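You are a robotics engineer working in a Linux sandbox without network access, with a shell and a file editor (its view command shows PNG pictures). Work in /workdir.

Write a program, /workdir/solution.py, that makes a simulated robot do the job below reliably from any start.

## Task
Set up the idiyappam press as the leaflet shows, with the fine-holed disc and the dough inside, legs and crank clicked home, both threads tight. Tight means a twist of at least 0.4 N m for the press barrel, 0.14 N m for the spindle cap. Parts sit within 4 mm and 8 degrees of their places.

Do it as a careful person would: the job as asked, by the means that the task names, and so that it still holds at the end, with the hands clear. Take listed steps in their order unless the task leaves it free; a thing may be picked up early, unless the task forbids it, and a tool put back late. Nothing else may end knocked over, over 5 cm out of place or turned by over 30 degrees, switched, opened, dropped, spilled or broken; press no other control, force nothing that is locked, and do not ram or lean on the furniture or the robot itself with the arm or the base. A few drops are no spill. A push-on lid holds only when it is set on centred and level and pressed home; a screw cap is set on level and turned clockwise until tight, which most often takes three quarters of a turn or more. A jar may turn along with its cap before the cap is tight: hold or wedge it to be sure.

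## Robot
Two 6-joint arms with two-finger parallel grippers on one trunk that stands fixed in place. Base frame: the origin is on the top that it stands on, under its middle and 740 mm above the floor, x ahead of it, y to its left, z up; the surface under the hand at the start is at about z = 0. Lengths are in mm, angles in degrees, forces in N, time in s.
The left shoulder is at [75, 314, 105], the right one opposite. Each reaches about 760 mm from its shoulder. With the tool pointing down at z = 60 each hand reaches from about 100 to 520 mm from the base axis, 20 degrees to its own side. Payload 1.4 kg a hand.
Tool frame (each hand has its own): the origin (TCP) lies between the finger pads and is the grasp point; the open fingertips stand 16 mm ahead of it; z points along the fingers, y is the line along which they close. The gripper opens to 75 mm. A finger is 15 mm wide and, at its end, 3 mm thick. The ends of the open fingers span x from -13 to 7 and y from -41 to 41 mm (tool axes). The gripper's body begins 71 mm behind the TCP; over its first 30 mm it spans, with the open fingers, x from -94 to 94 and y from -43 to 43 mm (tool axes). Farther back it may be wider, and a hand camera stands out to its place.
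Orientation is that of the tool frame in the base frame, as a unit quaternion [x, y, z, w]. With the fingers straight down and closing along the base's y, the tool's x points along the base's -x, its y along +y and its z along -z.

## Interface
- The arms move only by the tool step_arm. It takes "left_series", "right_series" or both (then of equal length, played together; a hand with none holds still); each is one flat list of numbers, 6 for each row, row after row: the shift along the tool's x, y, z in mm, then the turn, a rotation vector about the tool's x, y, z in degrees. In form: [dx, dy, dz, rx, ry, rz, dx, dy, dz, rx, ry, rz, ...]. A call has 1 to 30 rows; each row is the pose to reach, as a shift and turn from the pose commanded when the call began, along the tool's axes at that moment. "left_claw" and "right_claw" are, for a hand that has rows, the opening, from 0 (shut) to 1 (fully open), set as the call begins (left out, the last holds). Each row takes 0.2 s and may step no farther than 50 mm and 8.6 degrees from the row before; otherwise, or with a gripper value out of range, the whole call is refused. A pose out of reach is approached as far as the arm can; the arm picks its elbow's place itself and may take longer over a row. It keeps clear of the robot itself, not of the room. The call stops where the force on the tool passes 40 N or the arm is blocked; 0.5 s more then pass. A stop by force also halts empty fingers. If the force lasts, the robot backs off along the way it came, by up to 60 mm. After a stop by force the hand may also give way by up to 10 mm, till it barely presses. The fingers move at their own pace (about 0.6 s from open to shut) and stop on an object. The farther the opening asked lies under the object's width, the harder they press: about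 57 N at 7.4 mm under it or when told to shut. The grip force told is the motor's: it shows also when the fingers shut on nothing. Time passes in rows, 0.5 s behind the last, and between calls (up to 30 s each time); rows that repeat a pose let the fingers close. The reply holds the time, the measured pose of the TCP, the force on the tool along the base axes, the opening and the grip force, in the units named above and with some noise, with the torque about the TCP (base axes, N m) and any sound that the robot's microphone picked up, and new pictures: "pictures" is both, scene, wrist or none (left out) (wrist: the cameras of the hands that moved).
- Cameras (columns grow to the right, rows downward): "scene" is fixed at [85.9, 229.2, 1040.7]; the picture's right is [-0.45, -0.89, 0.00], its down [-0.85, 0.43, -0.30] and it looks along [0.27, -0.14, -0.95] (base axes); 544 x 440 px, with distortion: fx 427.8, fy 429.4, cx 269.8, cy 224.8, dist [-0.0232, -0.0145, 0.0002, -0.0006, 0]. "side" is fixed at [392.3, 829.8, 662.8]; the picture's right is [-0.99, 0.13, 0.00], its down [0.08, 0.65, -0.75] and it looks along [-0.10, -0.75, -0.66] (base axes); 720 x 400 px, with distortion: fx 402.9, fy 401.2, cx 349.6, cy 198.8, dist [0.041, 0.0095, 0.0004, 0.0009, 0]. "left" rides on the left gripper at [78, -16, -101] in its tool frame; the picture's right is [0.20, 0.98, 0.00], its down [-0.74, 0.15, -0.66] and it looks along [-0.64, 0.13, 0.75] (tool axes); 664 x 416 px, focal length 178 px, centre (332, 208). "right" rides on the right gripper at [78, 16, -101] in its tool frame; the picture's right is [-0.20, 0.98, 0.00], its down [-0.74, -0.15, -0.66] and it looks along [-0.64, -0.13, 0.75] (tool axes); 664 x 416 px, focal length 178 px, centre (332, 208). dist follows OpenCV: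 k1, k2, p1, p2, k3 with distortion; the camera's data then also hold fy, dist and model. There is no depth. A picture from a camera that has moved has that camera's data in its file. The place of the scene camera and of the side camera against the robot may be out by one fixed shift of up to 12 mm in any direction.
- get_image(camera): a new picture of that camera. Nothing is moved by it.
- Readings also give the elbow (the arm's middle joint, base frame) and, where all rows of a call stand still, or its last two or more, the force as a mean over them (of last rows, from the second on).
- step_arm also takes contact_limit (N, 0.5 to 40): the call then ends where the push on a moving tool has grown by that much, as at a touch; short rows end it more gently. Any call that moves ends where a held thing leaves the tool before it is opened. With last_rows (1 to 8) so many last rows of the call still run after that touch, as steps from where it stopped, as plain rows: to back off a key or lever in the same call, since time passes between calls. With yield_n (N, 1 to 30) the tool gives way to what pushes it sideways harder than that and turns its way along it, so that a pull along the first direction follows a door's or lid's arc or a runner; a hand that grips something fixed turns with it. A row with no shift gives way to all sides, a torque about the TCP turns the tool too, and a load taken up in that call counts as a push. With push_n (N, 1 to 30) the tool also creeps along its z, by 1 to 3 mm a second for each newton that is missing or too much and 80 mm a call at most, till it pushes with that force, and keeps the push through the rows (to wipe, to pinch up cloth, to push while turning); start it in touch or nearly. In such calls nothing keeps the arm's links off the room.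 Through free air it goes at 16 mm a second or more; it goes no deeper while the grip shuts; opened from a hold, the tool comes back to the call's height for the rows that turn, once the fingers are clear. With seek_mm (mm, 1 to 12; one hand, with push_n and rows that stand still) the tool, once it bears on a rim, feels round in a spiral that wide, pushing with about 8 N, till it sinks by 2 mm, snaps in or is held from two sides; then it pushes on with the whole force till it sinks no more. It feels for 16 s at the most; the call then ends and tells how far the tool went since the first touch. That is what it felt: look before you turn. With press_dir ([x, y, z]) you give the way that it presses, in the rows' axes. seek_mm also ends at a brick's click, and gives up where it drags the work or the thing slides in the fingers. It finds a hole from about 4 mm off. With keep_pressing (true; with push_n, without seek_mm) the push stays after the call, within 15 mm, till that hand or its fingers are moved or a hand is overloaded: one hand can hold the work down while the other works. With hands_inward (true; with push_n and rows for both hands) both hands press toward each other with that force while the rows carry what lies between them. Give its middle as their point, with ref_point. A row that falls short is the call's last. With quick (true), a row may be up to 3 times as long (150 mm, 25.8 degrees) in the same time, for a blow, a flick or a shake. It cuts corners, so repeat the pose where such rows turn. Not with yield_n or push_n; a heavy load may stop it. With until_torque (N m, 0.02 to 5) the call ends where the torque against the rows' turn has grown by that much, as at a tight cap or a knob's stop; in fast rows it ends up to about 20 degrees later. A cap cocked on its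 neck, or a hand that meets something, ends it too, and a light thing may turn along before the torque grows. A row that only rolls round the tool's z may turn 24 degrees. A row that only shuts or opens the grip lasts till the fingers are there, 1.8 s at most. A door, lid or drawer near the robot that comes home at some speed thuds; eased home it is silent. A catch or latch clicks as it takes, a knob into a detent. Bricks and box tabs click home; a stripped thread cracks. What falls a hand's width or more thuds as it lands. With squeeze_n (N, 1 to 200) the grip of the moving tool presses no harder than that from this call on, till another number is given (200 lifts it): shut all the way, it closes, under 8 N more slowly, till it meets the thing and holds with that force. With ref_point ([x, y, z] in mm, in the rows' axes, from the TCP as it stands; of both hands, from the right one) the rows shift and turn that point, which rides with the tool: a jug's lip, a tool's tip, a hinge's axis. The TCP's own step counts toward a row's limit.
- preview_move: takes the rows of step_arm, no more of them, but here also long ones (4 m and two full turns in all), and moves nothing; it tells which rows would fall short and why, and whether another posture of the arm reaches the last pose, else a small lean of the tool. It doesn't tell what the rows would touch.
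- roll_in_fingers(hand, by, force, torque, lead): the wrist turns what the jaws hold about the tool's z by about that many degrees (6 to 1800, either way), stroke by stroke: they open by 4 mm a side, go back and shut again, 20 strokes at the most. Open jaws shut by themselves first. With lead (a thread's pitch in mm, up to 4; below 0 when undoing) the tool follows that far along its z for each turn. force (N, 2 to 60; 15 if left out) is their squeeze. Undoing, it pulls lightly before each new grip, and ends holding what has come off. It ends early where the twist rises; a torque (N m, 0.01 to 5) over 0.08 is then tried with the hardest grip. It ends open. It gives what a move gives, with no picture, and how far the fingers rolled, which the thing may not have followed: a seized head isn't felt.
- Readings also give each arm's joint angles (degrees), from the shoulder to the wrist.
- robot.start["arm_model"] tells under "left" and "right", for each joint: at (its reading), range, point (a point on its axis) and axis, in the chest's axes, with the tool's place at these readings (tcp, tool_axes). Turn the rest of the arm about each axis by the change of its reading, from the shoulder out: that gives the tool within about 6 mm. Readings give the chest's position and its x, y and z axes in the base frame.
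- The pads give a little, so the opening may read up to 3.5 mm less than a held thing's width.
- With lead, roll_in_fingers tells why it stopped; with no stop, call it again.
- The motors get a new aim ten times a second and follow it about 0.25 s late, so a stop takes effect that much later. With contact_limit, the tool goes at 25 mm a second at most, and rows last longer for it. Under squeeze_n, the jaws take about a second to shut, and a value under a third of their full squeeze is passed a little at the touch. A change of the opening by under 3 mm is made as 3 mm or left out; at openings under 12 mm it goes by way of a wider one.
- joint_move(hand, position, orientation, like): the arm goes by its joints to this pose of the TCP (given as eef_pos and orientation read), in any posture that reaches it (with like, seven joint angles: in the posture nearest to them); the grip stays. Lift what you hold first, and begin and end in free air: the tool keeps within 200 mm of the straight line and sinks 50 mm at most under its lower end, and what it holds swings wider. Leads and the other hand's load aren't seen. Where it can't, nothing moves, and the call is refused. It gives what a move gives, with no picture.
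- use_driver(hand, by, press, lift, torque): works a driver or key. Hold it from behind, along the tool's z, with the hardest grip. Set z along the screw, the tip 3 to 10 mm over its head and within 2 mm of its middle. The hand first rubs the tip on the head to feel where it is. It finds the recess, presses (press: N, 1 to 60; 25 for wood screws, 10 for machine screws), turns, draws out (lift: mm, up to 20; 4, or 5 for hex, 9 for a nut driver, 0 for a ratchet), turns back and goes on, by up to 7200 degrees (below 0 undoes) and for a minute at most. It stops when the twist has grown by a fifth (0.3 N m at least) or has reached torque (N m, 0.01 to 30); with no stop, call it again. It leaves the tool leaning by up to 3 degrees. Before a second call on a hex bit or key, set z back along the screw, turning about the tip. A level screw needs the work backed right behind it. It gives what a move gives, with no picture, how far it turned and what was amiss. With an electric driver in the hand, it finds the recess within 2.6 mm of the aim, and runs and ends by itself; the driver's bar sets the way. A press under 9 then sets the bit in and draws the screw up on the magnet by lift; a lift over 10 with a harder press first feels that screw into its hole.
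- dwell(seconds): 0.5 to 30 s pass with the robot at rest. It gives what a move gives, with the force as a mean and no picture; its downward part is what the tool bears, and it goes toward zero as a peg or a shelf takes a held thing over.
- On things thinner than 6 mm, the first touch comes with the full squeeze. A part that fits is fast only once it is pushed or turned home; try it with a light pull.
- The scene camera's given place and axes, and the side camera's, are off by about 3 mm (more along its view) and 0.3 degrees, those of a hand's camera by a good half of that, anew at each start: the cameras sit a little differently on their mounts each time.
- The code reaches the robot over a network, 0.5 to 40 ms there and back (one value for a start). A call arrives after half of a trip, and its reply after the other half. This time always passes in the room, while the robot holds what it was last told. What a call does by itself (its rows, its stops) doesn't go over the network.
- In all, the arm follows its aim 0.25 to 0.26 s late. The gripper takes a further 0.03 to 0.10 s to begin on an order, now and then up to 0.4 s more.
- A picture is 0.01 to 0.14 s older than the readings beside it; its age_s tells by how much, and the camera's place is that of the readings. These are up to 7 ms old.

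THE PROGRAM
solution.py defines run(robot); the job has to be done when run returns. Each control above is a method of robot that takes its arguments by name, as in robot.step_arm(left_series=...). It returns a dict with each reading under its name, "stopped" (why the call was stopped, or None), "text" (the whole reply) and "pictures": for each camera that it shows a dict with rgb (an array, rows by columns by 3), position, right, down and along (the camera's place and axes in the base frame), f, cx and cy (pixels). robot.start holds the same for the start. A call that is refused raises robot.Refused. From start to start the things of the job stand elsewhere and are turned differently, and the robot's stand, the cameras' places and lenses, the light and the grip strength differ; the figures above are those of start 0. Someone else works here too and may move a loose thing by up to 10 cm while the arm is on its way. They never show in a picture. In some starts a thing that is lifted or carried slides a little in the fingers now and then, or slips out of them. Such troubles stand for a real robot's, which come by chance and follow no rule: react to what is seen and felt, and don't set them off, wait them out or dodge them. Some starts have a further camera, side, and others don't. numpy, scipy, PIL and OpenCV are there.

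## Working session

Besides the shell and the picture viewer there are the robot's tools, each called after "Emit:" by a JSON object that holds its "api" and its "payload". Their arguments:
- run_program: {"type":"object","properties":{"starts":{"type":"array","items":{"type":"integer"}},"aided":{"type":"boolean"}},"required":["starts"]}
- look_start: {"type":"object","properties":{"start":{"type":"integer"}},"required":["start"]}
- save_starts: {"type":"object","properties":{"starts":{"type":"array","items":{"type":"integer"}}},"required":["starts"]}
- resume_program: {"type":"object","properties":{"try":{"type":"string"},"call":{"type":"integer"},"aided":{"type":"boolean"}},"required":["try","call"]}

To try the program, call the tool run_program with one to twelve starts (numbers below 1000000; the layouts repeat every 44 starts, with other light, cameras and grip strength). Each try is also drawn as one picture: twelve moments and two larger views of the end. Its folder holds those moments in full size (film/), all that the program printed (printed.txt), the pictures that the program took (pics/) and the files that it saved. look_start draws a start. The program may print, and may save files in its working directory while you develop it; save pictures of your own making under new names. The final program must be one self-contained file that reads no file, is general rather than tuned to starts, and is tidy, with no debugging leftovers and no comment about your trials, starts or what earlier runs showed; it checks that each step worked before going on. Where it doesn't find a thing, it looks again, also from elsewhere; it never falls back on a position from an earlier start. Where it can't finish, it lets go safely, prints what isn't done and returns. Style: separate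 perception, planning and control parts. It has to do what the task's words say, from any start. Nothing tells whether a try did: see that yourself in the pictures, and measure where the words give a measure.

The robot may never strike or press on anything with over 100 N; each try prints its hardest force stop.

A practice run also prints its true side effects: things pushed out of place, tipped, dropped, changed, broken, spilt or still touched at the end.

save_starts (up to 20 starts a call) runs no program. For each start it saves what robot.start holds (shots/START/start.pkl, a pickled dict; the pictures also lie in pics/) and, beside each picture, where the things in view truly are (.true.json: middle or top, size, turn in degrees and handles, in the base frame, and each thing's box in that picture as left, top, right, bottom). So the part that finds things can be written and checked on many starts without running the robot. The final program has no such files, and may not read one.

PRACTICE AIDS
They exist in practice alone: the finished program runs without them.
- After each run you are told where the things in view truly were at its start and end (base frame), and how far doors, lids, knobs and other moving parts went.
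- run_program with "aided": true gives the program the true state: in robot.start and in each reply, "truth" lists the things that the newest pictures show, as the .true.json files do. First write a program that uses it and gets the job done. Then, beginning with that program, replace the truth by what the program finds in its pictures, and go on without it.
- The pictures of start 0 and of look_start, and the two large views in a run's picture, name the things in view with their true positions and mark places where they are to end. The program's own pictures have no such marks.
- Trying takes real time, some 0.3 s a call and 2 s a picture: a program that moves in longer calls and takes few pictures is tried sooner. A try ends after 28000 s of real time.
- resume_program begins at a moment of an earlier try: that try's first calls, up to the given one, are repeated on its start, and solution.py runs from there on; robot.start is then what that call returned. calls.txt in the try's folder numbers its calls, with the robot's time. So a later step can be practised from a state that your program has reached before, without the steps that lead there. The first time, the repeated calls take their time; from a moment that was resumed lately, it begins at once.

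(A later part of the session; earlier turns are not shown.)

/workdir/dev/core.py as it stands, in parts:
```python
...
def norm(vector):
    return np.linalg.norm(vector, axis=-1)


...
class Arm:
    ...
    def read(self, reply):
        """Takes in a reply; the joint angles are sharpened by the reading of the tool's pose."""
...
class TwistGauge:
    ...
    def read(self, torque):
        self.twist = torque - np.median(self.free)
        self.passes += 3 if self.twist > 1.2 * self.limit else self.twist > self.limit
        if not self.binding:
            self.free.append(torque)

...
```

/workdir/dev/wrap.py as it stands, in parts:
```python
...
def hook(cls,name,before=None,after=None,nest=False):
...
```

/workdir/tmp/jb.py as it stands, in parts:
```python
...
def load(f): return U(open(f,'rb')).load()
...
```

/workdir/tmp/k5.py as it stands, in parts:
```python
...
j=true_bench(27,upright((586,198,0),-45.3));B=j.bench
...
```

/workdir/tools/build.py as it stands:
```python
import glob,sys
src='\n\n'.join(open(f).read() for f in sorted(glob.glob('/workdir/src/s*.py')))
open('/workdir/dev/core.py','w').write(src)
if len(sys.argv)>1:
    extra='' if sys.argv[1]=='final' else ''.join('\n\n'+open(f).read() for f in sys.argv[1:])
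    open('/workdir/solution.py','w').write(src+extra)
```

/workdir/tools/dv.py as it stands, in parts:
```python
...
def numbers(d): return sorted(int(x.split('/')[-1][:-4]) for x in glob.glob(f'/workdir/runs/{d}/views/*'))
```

Emit:
{"api": "run_program", "payload": {"starts": [38,39,40,41,42,43]}}

```text
start 38: the program ran to its end; ended at 1070 s after 659 calls; force stops 0; side effects: none; picture: runs/048_start38/film.png
truly, at the start (base frame, mm): round press board middle [296.0, 123.0, 10.0], turned -93.0 degrees; noodle dish middle [236.0, 479.0, 14.0], turned -82.0 degrees; three-cornered bracket middle [261.0, 328.0, 15.0], turned -82.0 degrees; fine-holed disc middle [215.0, -132.0, 16.0], turned -94.0 degrees; rice dough roll middle [312.0, -51.0, 31.0], turned -94.0 degrees; brass piston middle [301.0, -128.0, 16.0], turned -94.0 degrees; press leg middle [370.0, 517.0, 54.0], turned -82.0 degrees; press leg middle [377.0, 463.0, 54.0], turned -82.0 degrees; press leg middle [385.0, 408.0, 54.0], turned -82.0 degrees; press barrel middle [395.0, -82.0, 44.0], turned -94.0 degrees; spindle cap middle [386.0, -195.0, 39.0], turned -94.0 degrees; press crank middle [293.0, -235.0, 23.0], turned -94.0 degrees; dark tray middle [303.0, -159.0, 7.0], turned -94.0 degrees; dark tray middle [287.0, 400.0, 10.0], turned -82.0 degrees; slotted disc middle [209.0, -212.0, 16.0], turned -94.0 degrees; star-holed disc middle [221.0, -52.0, 16.0], turned -94.0 degrees
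truly, at the end (base frame, mm): round press board middle [297.0, 124.0, 10.0], turned -95.0 degrees; noodle dish middle [297.0, 127.0, 30.0], turned -153.0 degrees; three-cornered bracket middle [312.0, 123.0, 101.0], turned -96.0 degrees; fine-holed disc middle [296.0, 124.0, 97.0], turned -63.0 degrees; rice dough roll middle [297.0, 125.0, 126.0], turned -77.0 degrees; brass piston middle [296.0, 125.0, 165.0], turned -67.0 degrees; press leg middle [358.0, 118.0, 54.0], turned -152.0 degrees; press leg middle [271.0, 181.0, 54.0], turned -143.0 degrees; press leg middle [261.0, 74.0, 54.0], turned -152.0 degrees; press barrel middle [293.0, 103.0, 139.0], turned -99.0 degrees; spindle cap middle [296.0, 124.0, 204.0], turned -53.0 degrees; press crank middle [294.0, 97.0, 246.0], turned -94.0 degrees; dark tray middle [287.0, 400.0, 10.0], turned -82.0 degrees; slotted disc middle [209.0, -212.0, 16.0], turned -94.0 degrees
The press is set up.

start 39: the program ran to its end; ended at 1071 s after 659 calls; force stops 0; side effects: none; picture: runs/048_start39/film.png
truly, at the start (base frame, mm): round press board middle [317.0, -135.0, 10.0], turned -91.0 degrees; noodle dish middle [309.0, 249.0, 14.0], turned -107.0 degrees; three-cornered bracket middle [270.0, 102.0, 15.0], turned -107.0 degrees; fine-holed disc middle [249.0, -376.0, 16.0], turned -94.0 degrees; rice dough roll middle [345.0, -294.0, 31.0], turned -94.0 degrees; brass piston middle [335.0, -372.0, 16.0], turned -94.0 degrees; press leg middle [447.0, 228.0, 54.0], turned -107.0 degrees; press leg middle [431.0, 176.0, 54.0], turned -107.0 degrees; press leg middle [415.0, 123.0, 54.0], turned -107.0 degrees; press barrel middle [428.0, -324.0, 44.0], turned -94.0 degrees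; spindle cap middle [420.0, -438.0, 39.0], turned -94.0 degrees; press crank middle [327.0, -479.0, 23.0], turned -94.0 degrees; dark tray middle [338.0, -402.0, 7.0], turned -94.0 degrees; star-holed disc middle [255.0, -296.0, 16.0], turned -94.0 degrees; dark tray middle [323.0, 157.0, 10.0], turned -107.0 degrees; slotted disc middle [244.0, -455.0, 16.0], turned -94.0 degrees
truly, at the end (base frame, mm): round press board middle [317.0, -138.0, 10.0], turned -93.0 degrees; noodle dish middle [316.0, -137.0, 30.0], turned -130.0 degrees; three-cornered bracket middle [333.0, -140.0, 101.0], turned -94.0 degrees; fine-holed disc middle [318.0, -138.0, 97.0], turned -43.0 degrees; rice dough roll middle [317.0, -139.0, 126.0], turned -63.0 degrees; brass piston middle [318.0, -139.0, 165.0], turned -62.0 degrees; press leg middle [284.0, -191.0, 54.0], turned -165.0 degrees; press leg middle [289.0, -83.0, 54.0], turned -146.0 degrees; press leg middle [379.0, -142.0, 54.0], turned -137.0 degrees; press barrel middle [315.0, -160.0, 139.0], turned -97.0 degrees; spindle cap middle [317.0, -139.0, 204.0], turned -40.0 degrees; press crank middle [341.0, -153.0, 246.0], turned -31.0 degrees; slotted disc middle [244.0, -455.0, 16.0], turned -94.0 degrees; dark tray middle [338.0, -402.0, 7.0], turned -94.0 degrees; star-holed disc middle [255.0, -296.0, 16.0], turned -94.0 degrees
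The press is set up.

start 40: the program ran to its end; ended at 1097 s after 659 calls; force stops 0; side effects: none; picture: runs/048_start40/film.png
truly, at the start (base frame, mm): round press board middle [306.0, -142.0, 10.0], turned -88.0 degrees; noodle dish middle [315.0, 265.0, 14.0], turned -117.0 degrees; three-cornered bracket middle [252.0, 126.0, 15.0], turned -117.0 degrees; fine-holed disc middle [244.0, -377.0, 16.0], turned -96.0 degrees; rice dough roll middle [343.0, -299.0, 31.0], turned -96.0 degrees; brass piston middle [329.0, -377.0, 16.0], turned -96.0 degrees; press leg middle [448.0, 221.0, 54.0], turned -117.0 degrees; press leg middle [423.0, 172.0, 54.0], turned -117.0 degrees; press leg middle [398.0, 123.0, 54.0], turned -117.0 degrees; press barrel middle [425.0, -333.0, 44.0], turned -96.0 degrees; spindle cap middle [412.0, -446.0, 39.0], turned -96.0 degrees; press crank middle [318.0, -483.0, 23.0], turned -96.0 degrees; dark tray middle [331.0, -407.0, 7.0], turned -96.0 degrees; star-holed disc middle [252.0, -298.0, 16.0], turned -96.0 degrees; dark tray middle [313.0, 171.0, 10.0], turned -117.0 degrees; slotted disc middle [235.0, -457.0, 16.0], turned -96.0 degrees
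truly, at the end (base frame, mm): round press board middle [305.0, -142.0, 10.0], turned -90.0 degrees; noodle dish middle [305.0, -141.0, 30.0], turned 159.0 degrees; three-cornered bracket middle [298.0, -155.0, 101.0], turned 150.0 degrees; fine-holed disc middle [305.0, -142.0, 97.0], turned -40.0 degrees; rice dough roll middle [306.0, -141.0, 126.0], turned -62.0 degrees; brass piston middle [306.0, -142.0, 165.0], turned -46.0 degrees; press leg middle [274.0, -88.0, 54.0], turned -168.0 degrees; press leg middle [274.0, -195.0, 54.0], turned -165.0 degrees; press leg middle [367.0, -141.0, 54.0], turned -143.0 degrees; press barrel middle [304.0, -163.0, 139.0], turned -93.0 degrees; spindle cap middle [306.0, -142.0, 204.0], turned -40.0 degrees; press crank middle [306.0, -169.0, 246.0], turned -89.0 degrees; slotted disc middle [235.0, -457.0, 16.0], turned -96.0 degrees; dark tray middle [331.0, -407.0, 7.0], turned -96.0 degrees; star-holed disc middle [252.0, -298.0, 16.0], turned -96.0 degrees
The press is set up.

start 41: the program ran to its end; ended at 1156 s after 704 calls; force stops 0; side effects: none; picture: runs/048_start41/film.png
truly, at the start (base frame, mm): round press board middle [326.0, -156.0, 10.0], turned -89.0 degrees; noodle dish middle [288.0, 224.0, 14.0], turned -108.0 degrees; three-cornered bracket middle [246.0, 76.0, 15.0], turned -108.0 degrees; fine-holed disc middle [231.0, -448.0, 16.0], turned -83.0 degrees; rice dough roll middle [310.0, -350.0, 31.0], turned -83.0 degrees; brass piston middle [314.0, -428.0, 16.0], turned -83.0 degrees; press leg middle [425.0, 201.0, 54.0], turned -108.0 degrees; press leg middle [409.0, 148.0, 54.0], turned -108.0 degrees; press leg middle [392.0, 96.0, 54.0], turned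 -108.0 degrees; press barrel middle [397.0, -364.0, 44.0], turned -83.0 degrees; spindle cap middle [411.0, -477.0, 39.0], turned -83.0 degrees; press crank middle [327.0, -535.0, 23.0], turned -83.0 degrees; slotted disc middle [241.0, -528.0, 16.0], turned -83.0 degrees; dark tray middle [300.0, 131.0, 10.0], turned -108.0 degrees; dark tray middle [323.0, -457.0, 7.0], turned -83.0 degrees; star-holed disc middle [221.0, -369.0, 16.0], turned -83.0 degrees
truly, at the end (base frame, mm): round press board middle [326.0, -158.0, 10.0], turned -91.0 degrees; noodle dish middle [327.0, -160.0, 30.0], turned -91.0 degrees; three-cornered bracket middle [342.0, -158.0, 101.0], turned -92.0 degrees; fine-holed disc middle [326.0, -158.0, 97.0], turned -13.0 degrees; rice dough roll middle [327.0, -158.0, 126.0], turned -42.0 degrees; brass piston middle [327.0, -158.0, 165.0], turned -26.0 degrees; press leg middle [296.0, -103.0, 54.0], turned -156.0 degrees; press leg middle [294.0, -211.0, 54.0], turned -152.0 degrees; press leg middle [388.0, -159.0, 54.0], turned -137.0 degrees; press barrel middle [325.0, -179.0, 139.0], turned -95.0 degrees; spindle cap middle [326.0, -158.0, 204.0], turned -27.0 degrees; press crank middle [353.0, -165.0, 246.0], turned -15.0 degrees; slotted disc middle [241.0, -528.0, 16.0], turned -83.0 degrees; star-holed disc middle [222.0, -369.0, 16.0], turned -83.0 degrees; dark tray middle [323.0, -457.0, 7.0], turned -83.0 degrees
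Setback (set in the cap): stopped in row 6 (right hand): the held thing left the tool; the commanded pose is now the measured one
The press is set up.

start 42: the program ran to its end; ended at 1028 s after 648 calls; force stops 0; side effects: none; picture: runs/048_start42/film.png
truly, at the start (base frame, mm): round press board middle [279.0, 146.0, 10.0], turned -101.0 degrees; noodle dish middle [245.0, 504.0, 14.0], turned -86.0 degrees; three-cornered bracket middle [261.0, 352.0, 15.0], turned -86.0 degrees; fine-holed disc middle [197.0, -126.0, 16.0], turned -91.0 degrees; rice dough roll middle [289.0, -40.0, 31.0], turned -91.0 degrees; brass piston middle [282.0, -118.0, 16.0], turned -91.0 degrees; press leg middle [382.0, 533.0, 54.0], turned -86.0 degrees; press leg middle [385.0, 478.0, 54.0], turned -86.0 degrees; press leg middle [389.0, 423.0, 54.0], turned -86.0 degrees; press barrel middle [373.0, -66.0, 44.0], turned -91.0 degrees; spindle cap middle [371.0, -180.0, 39.0], turned -91.0 degrees; press crank middle [280.0, -225.0, 23.0], turned -91.0 degrees; dark tray middle [287.0, -148.0, 7.0], turned -91.0 degrees; dark tray middle [291.0, 422.0, 10.0], turned -86.0 degrees; slotted disc middle [195.0, -206.0, 16.0], turned -91.0 degrees; star-holed disc middle [199.0, -46.0, 16.0], turned -91.0 degrees
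truly, at the end (base frame, mm): round press board middle [278.0, 145.0, 10.0], turned -103.0 degrees; noodle dish middle [278.0, 145.0, 30.0], turned -170.0 degrees; three-cornered bracket middle [293.0, 141.0, 101.0], turned -104.0 degrees; fine-holed disc middle [278.0, 144.0, 97.0], turned -57.0 degrees; rice dough roll middle [278.0, 143.0, 126.0], turned -72.0 degrees; brass piston middle [278.0, 145.0, 165.0], turned -66.0 degrees; press leg middle [338.0, 130.0, 54.0], turned -154.0 degrees; press leg middle [260.0, 204.0, 54.0], turned -157.0 degrees; press leg middle [235.0, 99.0, 54.0], turned -155.0 degrees; press barrel middle [271.0, 124.0, 139.0], turned -107.0 degrees; spindle cap middle [277.0, 145.0, 204.0], turned -85.0 degrees; press crank middle [271.0, 118.0, 246.0], turned -104.0 degrees; dark tray middle [291.0, 422.0, 10.0], turned -86.0 degrees; slotted disc middle [195.0, -206.0, 16.0], turned -91.0 degrees
The press is set up.

start 43: the program ran to its end; ended at 1084 s after 657 calls; force stops 0; side effects: none; picture: runs/048_start43/film.png
truly, at the start (base frame, mm): round press board middle [319.0, -136.0, 10.0], turned -98.0 degrees; noodle dish middle [294.0, 246.0, 14.0], turned -95.0 degrees; three-cornered bracket middle [284.0, 94.0, 15.0], turned -95.0 degrees; fine-holed disc middle [256.0, -390.0, 16.0], turned -95.0 degrees; rice dough roll middle [352.0, -309.0, 31.0], turned -95.0 degrees; brass piston middle [341.0, -387.0, 16.0], turned -95.0 degrees; press leg middle [433.0, 253.0, 54.0], turned -95.0 degrees; press leg middle [428.0, 198.0, 54.0], turned -95.0 degrees; press leg middle [422.0, 144.0, 54.0], turned -95.0 degrees; press barrel middle [435.0, -341.0, 44.0], turned -95.0 degrees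; spindle cap middle [426.0, -454.0, 39.0], turned -95.0 degrees; press crank middle [332.0, -494.0, 23.0], turned -95.0 degrees; star-holed disc middle [262.0, -310.0, 16.0], turned -95.0 degrees; dark tray middle [344.0, -417.0, 7.0], turned -95.0 degrees; dark tray middle [325.0, 158.0, 10.0], turned -95.0 degrees; slotted disc middle [249.0, -470.0, 16.0], turned -95.0 degrees
truly, at the end (base frame, mm): round press board middle [319.0, -138.0, 10.0], turned -102.0 degrees; noodle dish middle [320.0, -137.0, 30.0], turned 170.0 degrees; three-cornered bracket middle [334.0, -141.0, 101.0], turned -103.0 degrees; fine-holed disc middle [319.0, -137.0, 97.0], turned -45.0 degrees; rice dough roll middle [319.0, -138.0, 126.0], turned -62.0 degrees; brass piston middle [319.0, -138.0, 165.0], turned -62.0 degrees; press leg middle [278.0, -184.0, 54.0], turned -157.0 degrees; press leg middle [300.0, -79.0, 54.0], turned -142.0 degrees; press leg middle [380.0, -150.0, 54.0], turned -131.0 degrees; press barrel middle [313.0, -158.0, 139.0], turned -106.0 degrees; spindle cap middle [319.0, -138.0, 204.0], turned -41.0 degrees; press crank middle [343.0, -152.0, 246.0], turned -32.0 degrees; slotted disc middle [249.0, -470.0, 16.0], turned -95.0 degrees; dark tray middle [344.0, -417.0, 7.0], turned -95.0 degrees; star-holed disc middle [262.0, -310.0, 16.0], turned -95.0 degrees
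The press is set up.
```

View /workdir/runs/048_start41/film.png

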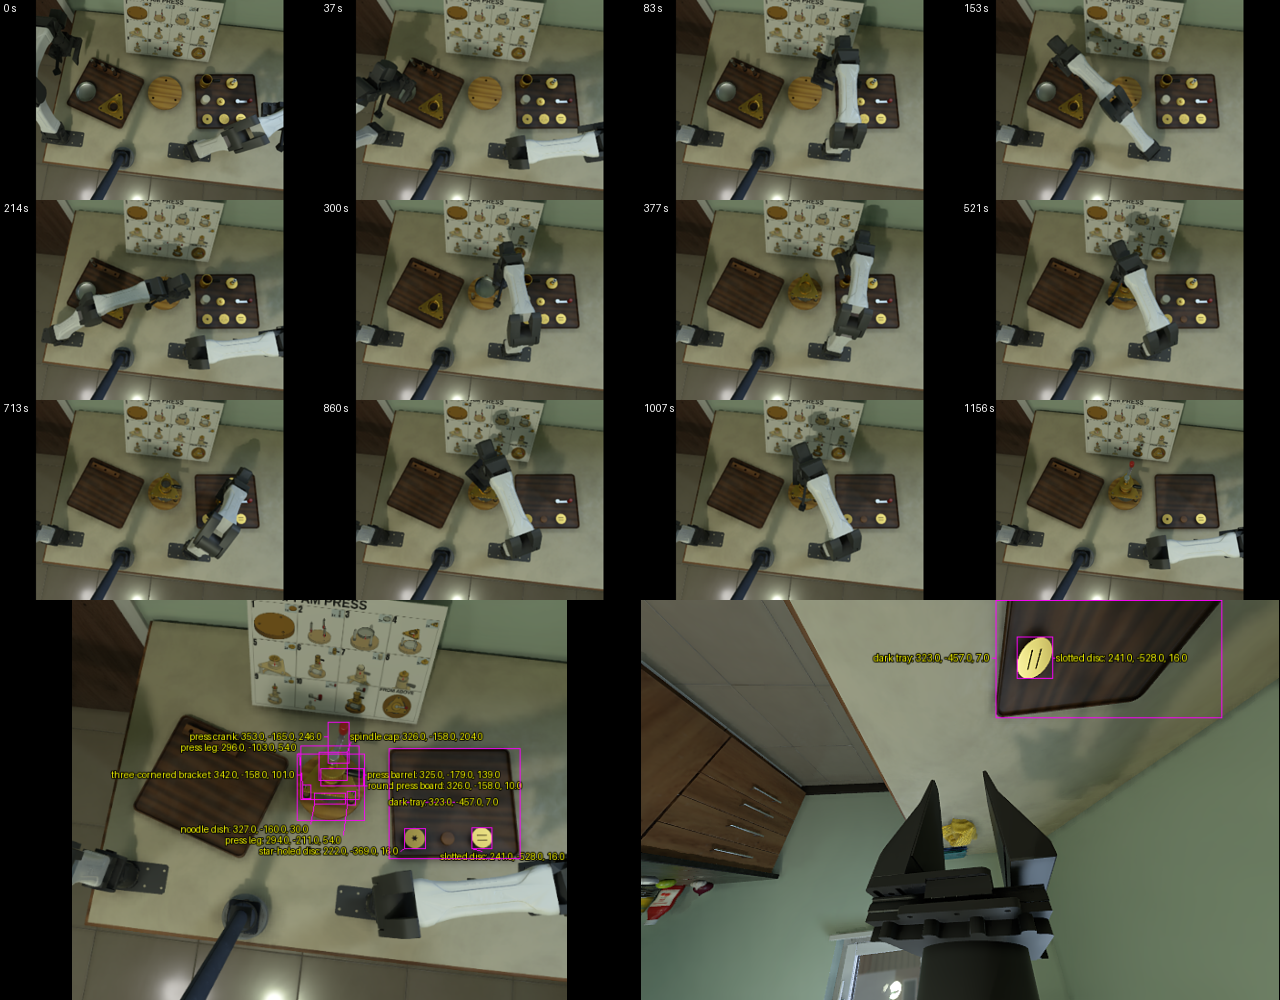

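```bash
cd /workdir && ls runs/048_start41 && cat > tmp/n3.py <<'E'
import sys;sys.path.insert(0,'tmp')
from jb import *
import re
for f in sorted(glob.glob('runs/03[5-9]*/out.txt')+glob.glob('runs/04*/out.txt')):
    d=f.split('/')[1];L=open(f).read()
    m=re.findall(r'(\d+) +sight_fitted ([\d.]+) dish@.*? off \[([^\]]*)\]',L)
    if not m: continue
    def off(n):
        T=pickle.load(open(f'runs/{d}/views/{n}.pkl','rb'))['truth']
        a=[t for t in T if t['name']=='noodle dish'];b=[t for t in T if t['name']=='round press board']
        return (np.array(a[0]['centre'][:2])-b[0]['centre'][:2]) if a and b else None
    N=numbers(d);o=off(int(m[-1][0]));e=next((x for x in (off(n) for n in N[::-1]) if x is not None),None)
    if o is None: continue
    print(d[4:].ljust(9),m[-1][1],'seen',np.array(m[-1][2].split(),float)[:2].round(1),'true',o,'end',e,'%.1f'%norm(e),len(m))
E
python tools/build.py && python tmp/n3.py
```

```text
calls.txt
film
film.png
pics
printed.txt
solution.py
start265  0.55 seen [0.2 0.8] true [0. 1.] end [1. 1.] 1.4 1
start266  0.78 seen [-0.1  0.9] true [-1.  1.] end [0. 1.] 1.0 1
start268  0.82 seen [0.  1.9] true [-1.  2.] end [0. 2.] 2.0 1
start269  0.74 seen [-0.5 -1.4] true [ 0. -1.] end [ 0. -1.] 1.0 1
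start272  0.5 seen [2.  0.7] true [2. 0.] end [ 2. -1.] 2.2 1
start273  0.81 seen [-0.9  0.4] true [-1.  1.] end [-1.  1.] 1.4 1
start274  0.66 seen [ 1.  -0.5] true [1. 0.] end [1. 0.] 1.0 1
start275  0.6 seen [ 0.1 -1.6] true [ 0. -2.] end [ 0. -1.] 1.0 1
start320  0.6 seen [ 2.2 -1.5] true [ 2. -1.] end [ 2. -2.] 2.8 1
start321  0.71 seen [0.4 0.1] true [1. 0.] end [0. 0.] 0.0 1
start324  0.54 seen [-0.8  0.5] true [-1.  0.] end [0. 0.] 0.0 2
start325  0.77 seen [1.6 0.9] true [2. 1.] end [1. 1.] 1.4 1
start326  0.75 seen [2.  1.6] true [2. 2.] end [2. 1.] 2.2 1
start327  0.82 seen [-1.5  1.7] true [-2.  2.] end [-1.  1.] 1.4 1
start309  0.75 seen [0.7 0.1] true [1. 0.] end [1. 0.] 1.0 1
start310  0.79 seen [-0.5  2. ] true [-1.  2.] end [-1.  2.] 2.2 1
start311  0.81 seen [-1.2  2.1] true [-2.  2.] end [-1.  2.] 2.2 1
start312  0.73 seen [0.6 0.1] true [1. 0.] end [1. 0.] 1.0 2
start313  0.6 seen [-0.9 -1. ] true [-1. -1.] end [-1. -1.] 1.4 2
start322  0.77 seen [2.1 1.7] true [2. 2.] end [2. 2.] 2.8 1
start323  0.55 seen [1.5 0.6] true [1. 0.] end [1. 0.] 1.0 1
start326  0.73 seen [ 1.2 -0.4] true [1. 0.] end [ 1. -1.] 1.4 1
start20   0.66 seen [-0.9  1.7] true [-1.  2.] end [-1.  1.] 1.4 1
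start21   0.8 seen [-0.5  0.9] true [-1.  1.] end [0. 1.] 1.0 1
start22   0.79 seen [-1.5  0.6] true [-2.  0.] end [-2.  1.] 2.2 1
start23   0.57 seen [1.3 0.6] true [1. 0.] end [1. 0.] 1.0 1
start24   0.6 seen [1.  2.1] true [1. 2.] end [1. 2.] 2.2 1
start25   0.83 seen [-0.2  0.4] true [-1.  1.] end [0. 0.] 0.0 1
start26   0.6 seen [1.3 0.9] true [1. 1.] end [1. 0.] 1.0 2
start28   0.75 seen [0.1 2.3] true [0. 2.] end [0. 2.] 2.0 1
start29   0.77 seen [-1.2 -0.1] true [-1.  1.] end [-1.  0.] 1.0 1
start30   0.78 seen [0.2 1.3] true [0. 2.] end [0. 2.] 2.0 1
start31   0.77 seen [0.6 0.9] true [0. 1.] end [0. 1.] 1.0 1
start115  0.68 seen [-0.3 -0.2] true [-1.  0.] end [-1.  0.] 1.0 1
start353  0.77 seen [-0.2  1.2] true [0. 1.] end [0. 1.] 1.0 1
start357  0.64 seen [0.1 1.6] true [0. 2.] end [0. 2.] 2.0 1
start71   0.63 seen [-1.6 -0.8] true [-2. -1.] end [-2. -1.] 2.2 2
start34   0.81 seen [-0.4  0.1] true [0. 0.] end [-1.  0.] 1.0 1
start159  0.76 seen [ 0.2 -0.5] true [ 0. -1.] end [ 0. -1.] 1.0 2
start22   0.79 seen [-0.2  0.8] true [-1.  1.] end [0. 1.] 1.0 1
start34   0.81 seen [-0.2  0.7] true [0. 0.] end [2. 8.] 8.2 1
start66   0.66 seen [ 1.6 -0.7] true [ 2. -1.] end [ 1. -1.] 1.4 2
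start78   0.8 seen [-1.1  1.1] true [-1.  1.] end [-1.  2.] 2.2 1
start122  0.69 seen [0.8 0.6] true [1. 1.] end [1. 1.] 1.4 1
start22   0.79 seen [-0.6  0.9] true [-1.  0.] end [-1.  0.] 1.0 1
start29   0.76 seen [0.  1.4] true [0. 2.] end [0. 2.] 2.0 1
start311  0.82 seen [0.3 1.3] true [0. 1.] end [0. 1.] 1.0 1
start34   0.81 seen [-0.9  1.3] true [-1.  2.] end [-1.  2.] 2.2 1
start78   0.82 seen [-1.5  0.3] true [-2.  1.] end [-2.  1.] 2.2 1
```

Emit:
{"api": "run_program", "payload": {"starts": [441,447,452,458,459,467,474,462]}}

```text
start 441: the program ran to its end; ended at 1030 s after 658 calls; force stops 0; side effects: none; picture: runs/049_start441/film.png
truly, at the start (base frame, mm): round press board middle [365.0, 161.0, 10.0], turned -95.0 degrees; noodle dish middle [311.0, 539.0, 14.0], turned -92.0 degrees; three-cornered bracket middle [311.0, 386.0, 15.0], turned -92.0 degrees; fine-holed disc middle [268.0, -91.0, 16.0], turned -90.0 degrees; rice dough roll middle [359.0, -3.0, 31.0], turned -90.0 degrees; brass piston middle [353.0, -81.0, 16.0], turned -90.0 degrees; press leg middle [449.0, 554.0, 54.0], turned -92.0 degrees; press leg middle [448.0, 499.0, 54.0], turned -92.0 degrees; press leg middle [446.0, 444.0, 54.0], turned -92.0 degrees; press barrel middle [443.0, -28.0, 44.0], turned -90.0 degrees; spindle cap middle [442.0, -142.0, 39.0], turned -90.0 degrees; press crank middle [352.0, -188.0, 23.0], turned -90.0 degrees; slotted disc middle [267.0, -171.0, 16.0], turned -90.0 degrees; dark tray middle [348.0, 453.0, 10.0], turned -92.0 degrees; dark tray middle [358.0, -111.0, 7.0], turned -90.0 degrees; star-holed disc middle [268.0, -11.0, 16.0], turned -90.0 degrees
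truly, at the end (base frame, mm): round press board middle [364.0, 161.0, 10.0], turned -97.0 degrees; noodle dish middle [364.0, 162.0, 30.0], turned -163.0 degrees; three-cornered bracket middle [379.0, 159.0, 101.0], turned -98.0 degrees; fine-holed disc middle [363.0, 161.0, 97.0], turned -55.0 degrees; rice dough roll middle [362.0, 161.0, 126.0], turned -70.0 degrees; brass piston middle [363.0, 161.0, 165.0], turned -64.0 degrees; press leg middle [327.0, 112.0, 54.0], turned -163.0 degrees; press leg middle [341.0, 218.0, 54.0], turned -122.0 degrees; press leg middle [426.0, 153.0, 54.0], turned -137.0 degrees; press barrel middle [360.0, 140.0, 139.0], turned -100.0 degrees; spindle cap middle [364.0, 161.0, 204.0], turned -81.0 degrees; press crank middle [361.0, 134.0, 246.0], turned -97.0 degrees; dark tray middle [348.0, 453.0, 10.0], turned -92.0 degrees
The press is set up.

start 447: the program ran to its end; ended at 1124 s after 697 calls; force stops 0; side effects: none; picture: runs/049_start447/film.png
truly, at the start (base frame, mm): round press board middle [357.0, 170.0, 10.0], turned -90.0 degrees; noodle dish middle [287.0, 530.0, 14.0], turned -81.0 degrees; three-cornered bracket middle [317.0, 380.0, 15.0], turned -81.0 degrees; fine-holed disc middle [263.0, -79.0, 16.0], turned -94.0 degrees; rice dough roll middle [359.0, 2.0, 31.0], turned -94.0 degrees; brass piston middle [349.0, -75.0, 16.0], turned -94.0 degrees; press leg middle [420.0, 572.0, 54.0], turned -81.0 degrees; press leg middle [429.0, 518.0, 54.0], turned -81.0 degrees; press leg middle [438.0, 463.0, 54.0], turned -81.0 degrees; press barrel middle [442.0, -28.0, 44.0], turned -94.0 degrees; spindle cap middle [434.0, -142.0, 39.0], turned -94.0 degrees; press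 crank middle [341.0, -182.0, 23.0], turned -94.0 degrees; slotted disc middle [257.0, -159.0, 16.0], turned -94.0 degrees; dark tray middle [351.0, -106.0, 7.0], turned -94.0 degrees; dark tray middle [340.0, 452.0, 10.0], turned -81.0 degrees; star-holed disc middle [269.0, 1.0, 16.0], turned -94.0 degrees
truly, at the end (base frame, mm): round press board middle [356.0, 174.0, 10.0], turned -100.0 degrees; noodle dish middle [357.0, 175.0, 30.0], turned -161.0 degrees; three-cornered bracket middle [372.0, 172.0, 101.0], turned -101.0 degrees; fine-holed disc middle [356.0, 175.0, 97.0], turned -66.0 degrees; rice dough roll middle [358.0, 176.0, 126.0], turned -70.0 degrees; brass piston middle [357.0, 175.0, 165.0], turned -65.0 degrees; press leg middle [417.0, 164.0, 54.0], turned -132.0 degrees; press leg middle [316.0, 127.0, 54.0], turned -157.0 degrees; press leg middle [335.0, 233.0, 54.0], turned -130.0 degrees; press barrel middle [352.0, 154.0, 139.0], turned -101.0 degrees; spindle cap middle [356.0, 175.0, 204.0], turned -83.0 degrees; press crank middle [352.0, 148.0, 246.0], turned -100.0 degrees; dark tray middle [340.0, 453.0, 10.0], turned -81.0 degrees
Setback (set in the crank): stopped in row 6 (left hand): the held thing left the tool; the commanded pose is now the measured one
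The press is set up.

start 452: the program ran to its end; ended at 1225 s after 737 calls; force stops 0; side effects: none; picture: runs/049_start452/film.png
truly, at the start (base frame, mm): round press board middle [319.0, -146.0, 10.0], turned -90.0 degrees; noodle dish middle [319.0, 211.0, 14.0], turned -92.0 degrees; three-cornered bracket middle [319.0, 58.0, 15.0], turned -92.0 degrees; fine-holed disc middle [240.0, -385.0, 16.0], turned -93.0 degrees; rice dough roll middle [334.0, -301.0, 31.0], turned -93.0 degrees; brass piston middle [325.0, -379.0, 16.0], turned -93.0 degrees; press leg middle [457.0, 226.0, 54.0], turned -92.0 degrees; press leg middle [456.0, 171.0, 54.0], turned -92.0 degrees; press leg middle [454.0, 116.0, 54.0], turned -92.0 degrees; press barrel middle [418.0, -330.0, 44.0], turned -93.0 degrees; spindle cap middle [412.0, -443.0, 39.0], turned -93.0 degrees; press crank middle [320.0, -486.0, 23.0], turned -93.0 degrees; dark tray middle [328.0, -409.0, 7.0], turned -93.0 degrees; star-holed disc middle [244.0, -305.0, 16.0], turned -93.0 degrees; dark tray middle [356.0, 124.0, 10.0], turned -92.0 degrees; press leaflet middle [616.0, -152.0, 133.0], turned -91.0 degrees
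truly, at the end (base frame, mm): round press board middle [317.0, -146.0, 10.0], turned -92.0 degrees; noodle dish middle [317.0, -145.0, 30.0], turned -107.0 degrees; three-cornered bracket middle [333.0, -147.0, 101.0], turned -93.0 degrees; fine-holed disc middle [318.0, -146.0, 97.0], turned -42.0 degrees; rice dough roll middle [317.0, -146.0, 126.0], turned -62.0 degrees; brass piston middle [317.0, -146.0, 165.0], turned -46.0 degrees; press leg middle [284.0, -198.0, 54.0], turned -151.0 degrees; press leg middle [288.0, -91.0, 54.0], turned -138.0 degrees; press leg middle [379.0, -148.0, 54.0], turned -141.0 degrees; press barrel middle [315.0, -167.0, 139.0], turned -96.0 degrees; spindle cap middle [317.0, -146.0, 204.0], turned -41.0 degrees; press crank middle [341.0, -160.0, 246.0], turned -31.0 degrees; slotted disc middle [236.0, -465.0, 16.0], turned -93.0 degrees; dark tray middle [328.0, -409.0, 7.0], turned -93.0 degrees; star-holed disc middle [244.0, -305.0, 16.0], turned -93.0 degrees
Setback (set in the dish): the dish is not where it was
Setback (set in the bracket): stopped in row 6 (right hand): the held thing left the tool; the commanded pose is now the measured one
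The press is set up.

start 458: the program ran to its end; ended at 1273 s after 790 calls; force stops 0; side effects: none; picture: runs/049_start458/film.png
truly, at the start (base frame, mm): round press board middle [354.0, 161.0, 10.0], turned -76.0 degrees; noodle dish middle [300.0, 550.0, 14.0], turned -100.0 degrees; three-cornered bracket middle [279.0, 399.0, 15.0], turned -100.0 degrees; fine-holed disc middle [268.0, -96.0, 16.0], turned -91.0 degrees; rice dough roll middle [358.0, -9.0, 31.0], turned -91.0 degrees; brass piston middle [353.0, -87.0, 16.0], turned -91.0 degrees; press leg middle [440.0, 546.0, 54.0], turned -100.0 degrees; press leg middle [430.0, 492.0, 54.0], turned -100.0 degrees; press leg middle [420.0, 437.0, 54.0], turned -100.0 degrees; press barrel middle [443.0, -34.0, 44.0], turned -91.0 degrees; spindle cap middle [442.0, -148.0, 39.0], turned -91.0 degrees; press crank middle [352.0, -194.0, 23.0], turned -91.0 degrees; slotted disc middle [267.0, -176.0, 16.0], turned -91.0 degrees; dark tray middle [357.0, -117.0, 7.0], turned -91.0 degrees; dark tray middle [325.0, 460.0, 10.0], turned -100.0 degrees; star-holed disc middle [268.0, -16.0, 16.0], turned -91.0 degrees
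truly, at the end (base frame, mm): round press board middle [353.0, 161.0, 10.0], turned -79.0 degrees; noodle dish middle [351.0, 161.0, 30.0], turned 125.0 degrees; three-cornered bracket middle [347.0, 146.0, 101.0], turned 160.0 degrees; fine-holed disc middle [353.0, 160.0, 97.0], turned -59.0 degrees; rice dough roll middle [354.0, 160.0, 126.0], turned -70.0 degrees; brass piston middle [352.0, 160.0, 165.0], turned -63.0 degrees; press leg middle [312.0, 208.0, 54.0], turned -159.0 degrees; press leg middle [332.0, 102.0, 54.0], turned -153.0 degrees; press leg middle [414.0, 172.0, 54.0], turned -130.0 degrees; press barrel middle [354.0, 139.0, 139.0], turned -85.0 degrees; spindle cap middle [352.0, 161.0, 204.0], turned -82.0 degrees; press crank middle [358.0, 134.0, 246.0], turned -79.0 degrees; dark tray middle [325.0, 460.0, 10.0], turned -100.0 degrees
Setback (set in the dish): the dish sits off its place
Setback (set in the dish): the dish sits off its place
The press is set up.

start 459: the program ran to its end; ended at 1094 s after 659 calls; force stops 0; side effects: none; picture: runs/049_start459/film.png
truly, at the start (base frame, mm): round press board middle [354.0, 89.0, 10.0], turned -88.0 degrees; noodle dish middle [268.0, 453.0, 14.0], turned -98.0 degrees; three-cornered bracket middle [253.0, 300.0, 15.0], turned -98.0 degrees; fine-holed disc middle [251.0, -175.0, 16.0], turned -102.0 degrees; rice dough roll middle [357.0, -107.0, 31.0], turned -102.0 degrees; brass piston middle [336.0, -182.0, 16.0], turned -102.0 degrees; press leg middle [407.0, 454.0, 54.0], turned -98.0 degrees; press leg middle [400.0, 399.0, 54.0], turned -98.0 degrees; press leg middle [392.0, 345.0, 54.0], turned -98.0 degrees; press barrel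 middle [435.0, -148.0, 44.0], turned -102.0 degrees; spindle cap middle [412.0, -259.0, 39.0], turned -102.0 degrees; press crank middle [314.0, -287.0, 23.0], turned -102.0 degrees; dark tray middle [296.0, 363.0, 10.0], turned -98.0 degrees; dark tray middle [335.0, -213.0, 7.0], turned -102.0 degrees; slotted disc middle [235.0, -253.0, 16.0], turned -102.0 degrees; star-holed disc middle [267.0, -97.0, 16.0], turned -102.0 degrees
truly, at the end (base frame, mm): round press board middle [353.0, 89.0, 10.0], turned -90.0 degrees; noodle dish middle [355.0, 90.0, 30.0], turned -155.0 degrees; three-cornered bracket middle [368.0, 88.0, 101.0], turned -91.0 degrees; fine-holed disc middle [353.0, 88.0, 97.0], turned -72.0 degrees; rice dough roll middle [351.0, 89.0, 126.0], turned -84.0 degrees; brass piston middle [353.0, 88.0, 165.0], turned -92.0 degrees; press leg middle [322.0, 142.0, 54.0], turned -155.0 degrees; press leg middle [321.0, 35.0, 54.0], turned -162.0 degrees; press leg middle [415.0, 88.0, 54.0], turned -138.0 degrees; press barrel middle [351.0, 67.0, 139.0], turned -94.0 degrees; spindle cap middle [352.0, 89.0, 204.0], turned -56.0 degrees; press crank middle [353.0, 61.0, 246.0], turned -89.0 degrees; dark tray middle [296.0, 363.0, 10.0], turned -98.0 degrees; slotted disc middle [235.0, -253.0, 16.0], turned -102.0 degrees
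The press is set up.

start 467: the program ran to its end; ended at 660 s after 352 calls; force stops 0; side effects: none; picture: runs/049_start467/film.png
truly, at the start (base frame, mm): round press board middle [437.0, 289.0, 10.0], turned -139.0 degrees; noodle dish middle [675.0, 608.0, 14.0], turned -152.0 degrees; three-cornered bracket middle [543.0, 531.0, 15.0], turned -152.0 degrees; fine-holed disc middle [195.0, 182.0, 16.0], turned -137.0 degrees; rice dough roll middle [320.0, 176.0, 31.0], turned -137.0 degrees; brass piston middle [260.0, 126.0, 16.0], turned -137.0 degrees; press leg middle [757.0, 495.0, 54.0], turned -152.0 degrees; press leg middle [709.0, 469.0, 54.0], turned -152.0 degrees; press leg middle [660.0, 444.0, 54.0], turned -152.0 degrees; press barrel middle [360.0, 97.0, 44.0], turned -137.0 degrees; spindle cap middle [277.0, 20.0, 39.0], turned -137.0 degrees; press crank middle [181.0, 54.0, 23.0], turned -137.0 degrees; star-holed disc middle [253.0, 236.0, 16.0], turned -137.0 degrees; dark tray middle [241.0, 102.0, 7.0], turned -137.0 degrees; slotted disc middle [136.0, 128.0, 16.0], turned -137.0 degrees
truly, at the end (base frame, mm): round press board middle [437.0, 289.0, 10.0], turned -139.0 degrees; noodle dish middle [675.0, 607.0, 14.0], turned -152.0 degrees; three-cornered bracket middle [542.0, 531.0, 15.0], turned -152.0 degrees; fine-holed disc middle [195.0, 182.0, 16.0], turned -137.0 degrees; rice dough roll middle [320.0, 176.0, 31.0], turned -137.0 degrees; brass piston middle [260.0, 126.0, 16.0], turned -137.0 degrees; press leg middle [376.0, 277.0, 54.0], turned -131.0 degrees; press leg middle [458.0, 347.0, 54.0], turned -116.0 degrees; press leg middle [478.0, 242.0, 54.0], turned 171.0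 degrees; press barrel middle [360.0, 97.0, 44.0], turned -137.0 degrees; spindle cap middle [277.0, 20.0, 39.0], turned -137.0 degrees; press crank middle [181.0, 54.0, 23.0], turned -137.0 degrees; dark tray middle [241.0, 102.0, 7.0], turned -137.0 degrees; star-holed disc middle [253.0, 236.0, 16.0], turned -137.0 degrees; slotted disc middle [136.0, 128.0, 16.0], turned -137.0 degrees
Setback (set in the dish): no arm can bring the dish to its place
Setback (set in the dish): no arm can bring the dish to its place
Setback (set in the dish): no arm can bring the dish to its place
Setback (set in the dish): no arm can bring the dish to its place
Setback (set in the dish): no arm can bring the dish to its place
Setback (set in the dish): no arm can bring the dish to its place
Setback (set in the dish): no arm can bring the dish to its place
Setback (set in the dish): no arm can bring the dish to its place
Not done: set in the dish, set in the bracket, set in the disc, set in the barrel, screw the barrel tight, set in the dough, set in the piston, set in the cap, screw the cap tight, set in the crank

start 474: the program ran to its end; ended at 1080 s after 660 calls; force stops 0; side effects: none; picture: runs/049_start474/film.png
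truly, at the start (base frame, mm): round press board middle [363.0, 68.0, 10.0], turned -85.0 degrees; noodle dish middle [312.0, 451.0, 14.0], turned -95.0 degrees; three-cornered bracket middle [305.0, 298.0, 15.0], turned -95.0 degrees; fine-holed disc middle [255.0, -172.0, 16.0], turned -98.0 degrees; rice dough roll middle [356.0, -97.0, 31.0], turned -98.0 degrees; brass piston middle [340.0, -174.0, 16.0], turned -98.0 degrees; press leg middle [451.0, 460.0, 54.0], turned -95.0 degrees; press leg middle [447.0, 405.0, 54.0], turned -95.0 degrees; press leg middle [442.0, 350.0, 54.0], turned -95.0 degrees; press barrel middle [437.0, -133.0, 44.0], turned -98.0 degrees; spindle cap middle [421.0, -246.0, 39.0], turned -98.0 degrees; press crank middle [325.0, -280.0, 23.0], turned -98.0 degrees; dark tray middle [345.0, 363.0, 10.0], turned -95.0 degrees; dark tray middle [341.0, -204.0, 7.0], turned -98.0 degrees; slotted disc middle [244.0, -251.0, 16.0], turned -98.0 degrees; star-holed disc middle [266.0, -93.0, 16.0], turned -98.0 degrees
truly, at the end (base frame, mm): round press board middle [363.0, 71.0, 10.0], turned -90.0 degrees; noodle dish middle [363.0, 71.0, 30.0], turned 133.0 degrees; three-cornered bracket middle [378.0, 72.0, 101.0], turned -91.0 degrees; fine-holed disc middle [363.0, 72.0, 97.0], turned -86.0 degrees; rice dough roll middle [363.0, 71.0, 126.0], turned -81.0 degrees; brass piston middle [363.0, 72.0, 165.0], turned -90.0 degrees; press leg middle [333.0, 125.0, 54.0], turned -155.0 degrees; press leg middle [332.0, 18.0, 54.0], turned -160.0 degrees; press leg middle [425.0, 71.0, 54.0], turned -138.0 degrees; press barrel middle [361.0, 51.0, 139.0], turned -95.0 degrees; spindle cap middle [363.0, 72.0, 204.0], turned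 -57.0 degrees; press crank middle [364.0, 44.0, 246.0], turned -89.0 degrees; slotted disc middle [244.0, -251.0, 16.0], turned -98.0 degrees; dark tray middle [345.0, 363.0, 10.0], turned -95.0 degrees; dark tray middle [341.0, -204.0, 7.0], turned -98.0 degrees
The press is set up.

start 462: the program ran to its end; ended at 1082 s after 658 calls; force stops 0; side effects: none; picture: runs/049_start462/film.png
truly, at the start (base frame, mm): round press board middle [365.0, 75.0, 10.0], turned -81.0 degrees; noodle dish middle [283.0, 448.0, 14.0], turned -99.0 degrees; three-cornered bracket middle [263.0, 296.0, 15.0], turned -99.0 degrees; fine-holed disc middle [259.0, -169.0, 16.0], turned -95.0 degrees; rice dough roll middle [357.0, -90.0, 31.0], turned -95.0 degrees; brass piston middle [345.0, -167.0, 16.0], turned -95.0 degrees; press leg middle [422.0, 445.0, 54.0], turned -99.0 degrees; press leg middle [413.0, 391.0, 54.0], turned -99.0 degrees; press leg middle [404.0, 337.0, 54.0], turned -100.0 degrees; press barrel middle [439.0, -121.0, 44.0], turned -95.0 degrees; spindle cap middle [429.0, -234.0, 39.0], turned -95.0 degrees; press crank middle [335.0, -274.0, 23.0], turned -95.0 degrees; dark tray middle [308.0, 358.0, 10.0], turned -99.0 degrees; dark tray middle [347.0, -197.0, 7.0], turned -95.0 degrees; slotted disc middle [252.0, -249.0, 16.0], turned -95.0 degrees; star-holed disc middle [266.0, -90.0, 16.0], turned -95.0 degrees
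truly, at the end (base frame, mm): round press board middle [363.0, 73.0, 10.0], turned -83.0 degrees; noodle dish middle [362.0, 74.0, 30.0], turned -142.0 degrees; three-cornered bracket middle [378.0, 75.0, 101.0], turned -83.0 degrees; fine-holed disc middle [363.0, 74.0, 97.0], turned -68.0 degrees; rice dough roll middle [363.0, 73.0, 126.0], turned -79.0 degrees; brass piston middle [363.0, 73.0, 165.0], turned -74.0 degrees; press leg middle [325.0, 122.0, 54.0], turned -158.0 degrees; press leg middle [339.0, 16.0, 54.0], turned -161.0 degrees; press leg middle [424.0, 81.0, 54.0], turned -138.0 degrees; press barrel middle [364.0, 52.0, 139.0], turned -87.0 degrees; spindle cap middle [363.0, 73.0, 204.0], turned -54.0 degrees; press crank middle [366.0, 46.0, 246.0], turned -82.0 degrees; dark tray middle [308.0, 358.0, 10.0], turned -99.0 degrees; slotted disc middle [252.0, -249.0, 16.0], turned -95.0 degrees
The press is set up.
```

```bash
cd /workdir && cp solution.py tmp/final_048.py && cat > dev/stop2.py <<'E'
class Done(BaseException): pass
def _stop(j,kind):
    if kind=='disc' or j.setbacks.total()>1: raise Done
hook(Job,'fit_part',before=_stop)
_run2=run
def run(robot):
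    try: _run2(robot)
    except Done: pass
E
python tools/build.py dev/wrap.py dev/stop2.py; cat tmp/k5.py; cat src/s10_geom.py | sed -n 75,150p
```

```text
import sys;sys.path.insert(0,'tmp')
from jb import *
j=true_bench(27,upright((586,198,0),-45.3));B=j.bench
print([(t.kind,t.place.round().tolist(),round(yaw_of(t.pose))) for t in B.things],[a.name for a in j.arms])
pickle.dump((j.arms and None,B),open('/dev/null','wb'))
print([(apply(t,TIP).round().tolist(),round(heading_of(t)),round(tilt_of(t))) for t in survey_poses(j.arms[0],Space.before(j.leaflet),B.frame,20)])
for k in ['leg']*3+list(HOSTS)[1:]:
    p=min([t for t in B.loose if t.kind==k],key=lambda t:t.place[0]);d=norm((p.place-j.arms[0].kinematics.base)[:2])
    try: g,turn=plan_transfer(j.arms,B,p,B.goal(k)) or 1/0;print(k,round(d),'tilt',g.tilt,'swing',round(g.heading-radial(g.arm,p.place)),'turn',round(turn),g.side,g.arm.motors(g.on(p)).round())
    except ZeroDivisionError: print(k,round(d),' NONE')
    p.pose=B.goal(k);B.seat(p)
    if k in THREADS:
        try: g=plan_regrip(j.arms,B,p,THREADS[k].push,STROKE);print('  screw',g.tilt)
        except Setback: print('  (NONE)')
        p.pose=upright((*p.place[:2],HANDLING[k].home))

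def heading_of(tool):
    return bearing(tool[:3, 1]) - 90


def tilt_of(tool):
    return bearing((-tool[2, 2], -tool[2, 0]))


class Kinematics:
    """One arm: base yaw, three parallel pitch joints, wrist yaw and wrist roll."""

    SHOULDER, UPPER_ARM, FOREARM, WRIST = (20, 0, 0), (0, 0, 264), (245, 0, 60), (74, 0, 0)
    TCP = np.array([44.0, 0.0, 166.3])
    FLANGE = rot([0, 90, 0])
    LOW = np.array([-148.0, -88, -66, -88, -88, -118])
    HIGH = np.array([148.0, 118, 85, 88, 88, 118])
    MASSES = (1.4, 1.0, 0.45, 0.35, 0.7)

    def __init__(self, base):
        self.base = np.asarray(base, float)

    def chain(self, q):
        """Points on the joints' axes, the axes, and the tool's pose."""
        points, axes = [self.base], [UP]
        turn, place = rot([0, 0, q[0]]), self.base
        for link, angle in zip((self.SHOULDER, self.UPPER_ARM, self.FOREARM), q[1:4]):
            place = place + turn @ link
            points.append(place)
            axes.append(turn[:, 1])
            turn = turn @ rot([0, angle, 0])
        place = place + turn @ self.WRIST
        points += [place, place]
        axes.append(-turn[:, 2])
        turn = turn @ rot([0, 0, -q[4]])
        axes.append(turn[:, 0])
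        turn = turn @ rot([q[5], 0, 0]) @ self.FLANGE
        return np.array(points), np.array(axes), pose(place + turn @ self.TCP, turn)

    def tool(self, q):
        return self.chain(q)[2]

    def jacobian(self, q, point):
        """Shift (mm) of a point on the tool and turn (degrees) for a degree of each joint."""
        points, axes, _ = self.chain(q)
        return np.vstack([np.radians(np.cross(axes, point - points).T), axes.T])

    def joints(self, tool):
        """Joint angles for a pose; beyond reach the elbow comes out straight, past its limit."""
        wrist = apply(tool, -self.TCP) - self.base
        yaw = bearing(wrist)
        hand = rot([0, 0, -yaw]) @ tool[:3, :3] @ self.FLANGE.T
        pitch = np.arctan2(-hand[2, 0], hand[0, 0])
        out = np.hypot(*wrist[:2]) - self.SHOULDER[0] - self.WRIST[0] * np.cos(pitch)
        up = wrist[2] + self.WRIST[0] * np.sin(pitch)
        upper, fore, span = self.UPPER_ARM[2], norm(self.FOREARM), np.hypot(out, up)
        bend = np.arccos(np.clip((upper ** 2 + span ** 2 - fore ** 2) / (2 * upper * span), -1, 1))
        shoulder = np.pi / 2 - np.arctan2(up, out) - bend
        forearm = (np.arctan2(self.FOREARM[2], self.FOREARM[0])
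                   - np.arctan2(up - upper * np.cos(shoulder), out - upper * np.sin(shoulder)))
        return np.r_[yaw, np.degrees([shoulder, forearm - shoulder, pitch - forearm,
                                      -np.arcsin(np.clip(hand[1, 0], -1, 1)),
                                      np.arctan2(-hand[1, 2], hand[1, 1])])]

    def margin(self, q):
        """Degrees to the nearest joint limit."""
        return min((q - self.LOW).min(), (self.HIGH - q).min())

    def gravity(self, q, load=0.0):
        """Torques (N m) that the arm's weight, and a load (kg) at the TCP, put on the joints."""
        points, axes, tool = self.chain(q)
        centres = [*(points[1:4] + points[2:5]) / 2, points[4], apply(tool, (-35, 0, -85))]
        weights = [*zip(range(1, 6), self.MASSES, centres), (5, load, tool[:3, 3])]
        lever = np.cross(UP, axes)
        return np.array([sum(-9.81e-3 * mass * (centre - points[j]) @ lever[j]
                             for link, mass, centre in weights if link >= j) for j in range(6)])
```

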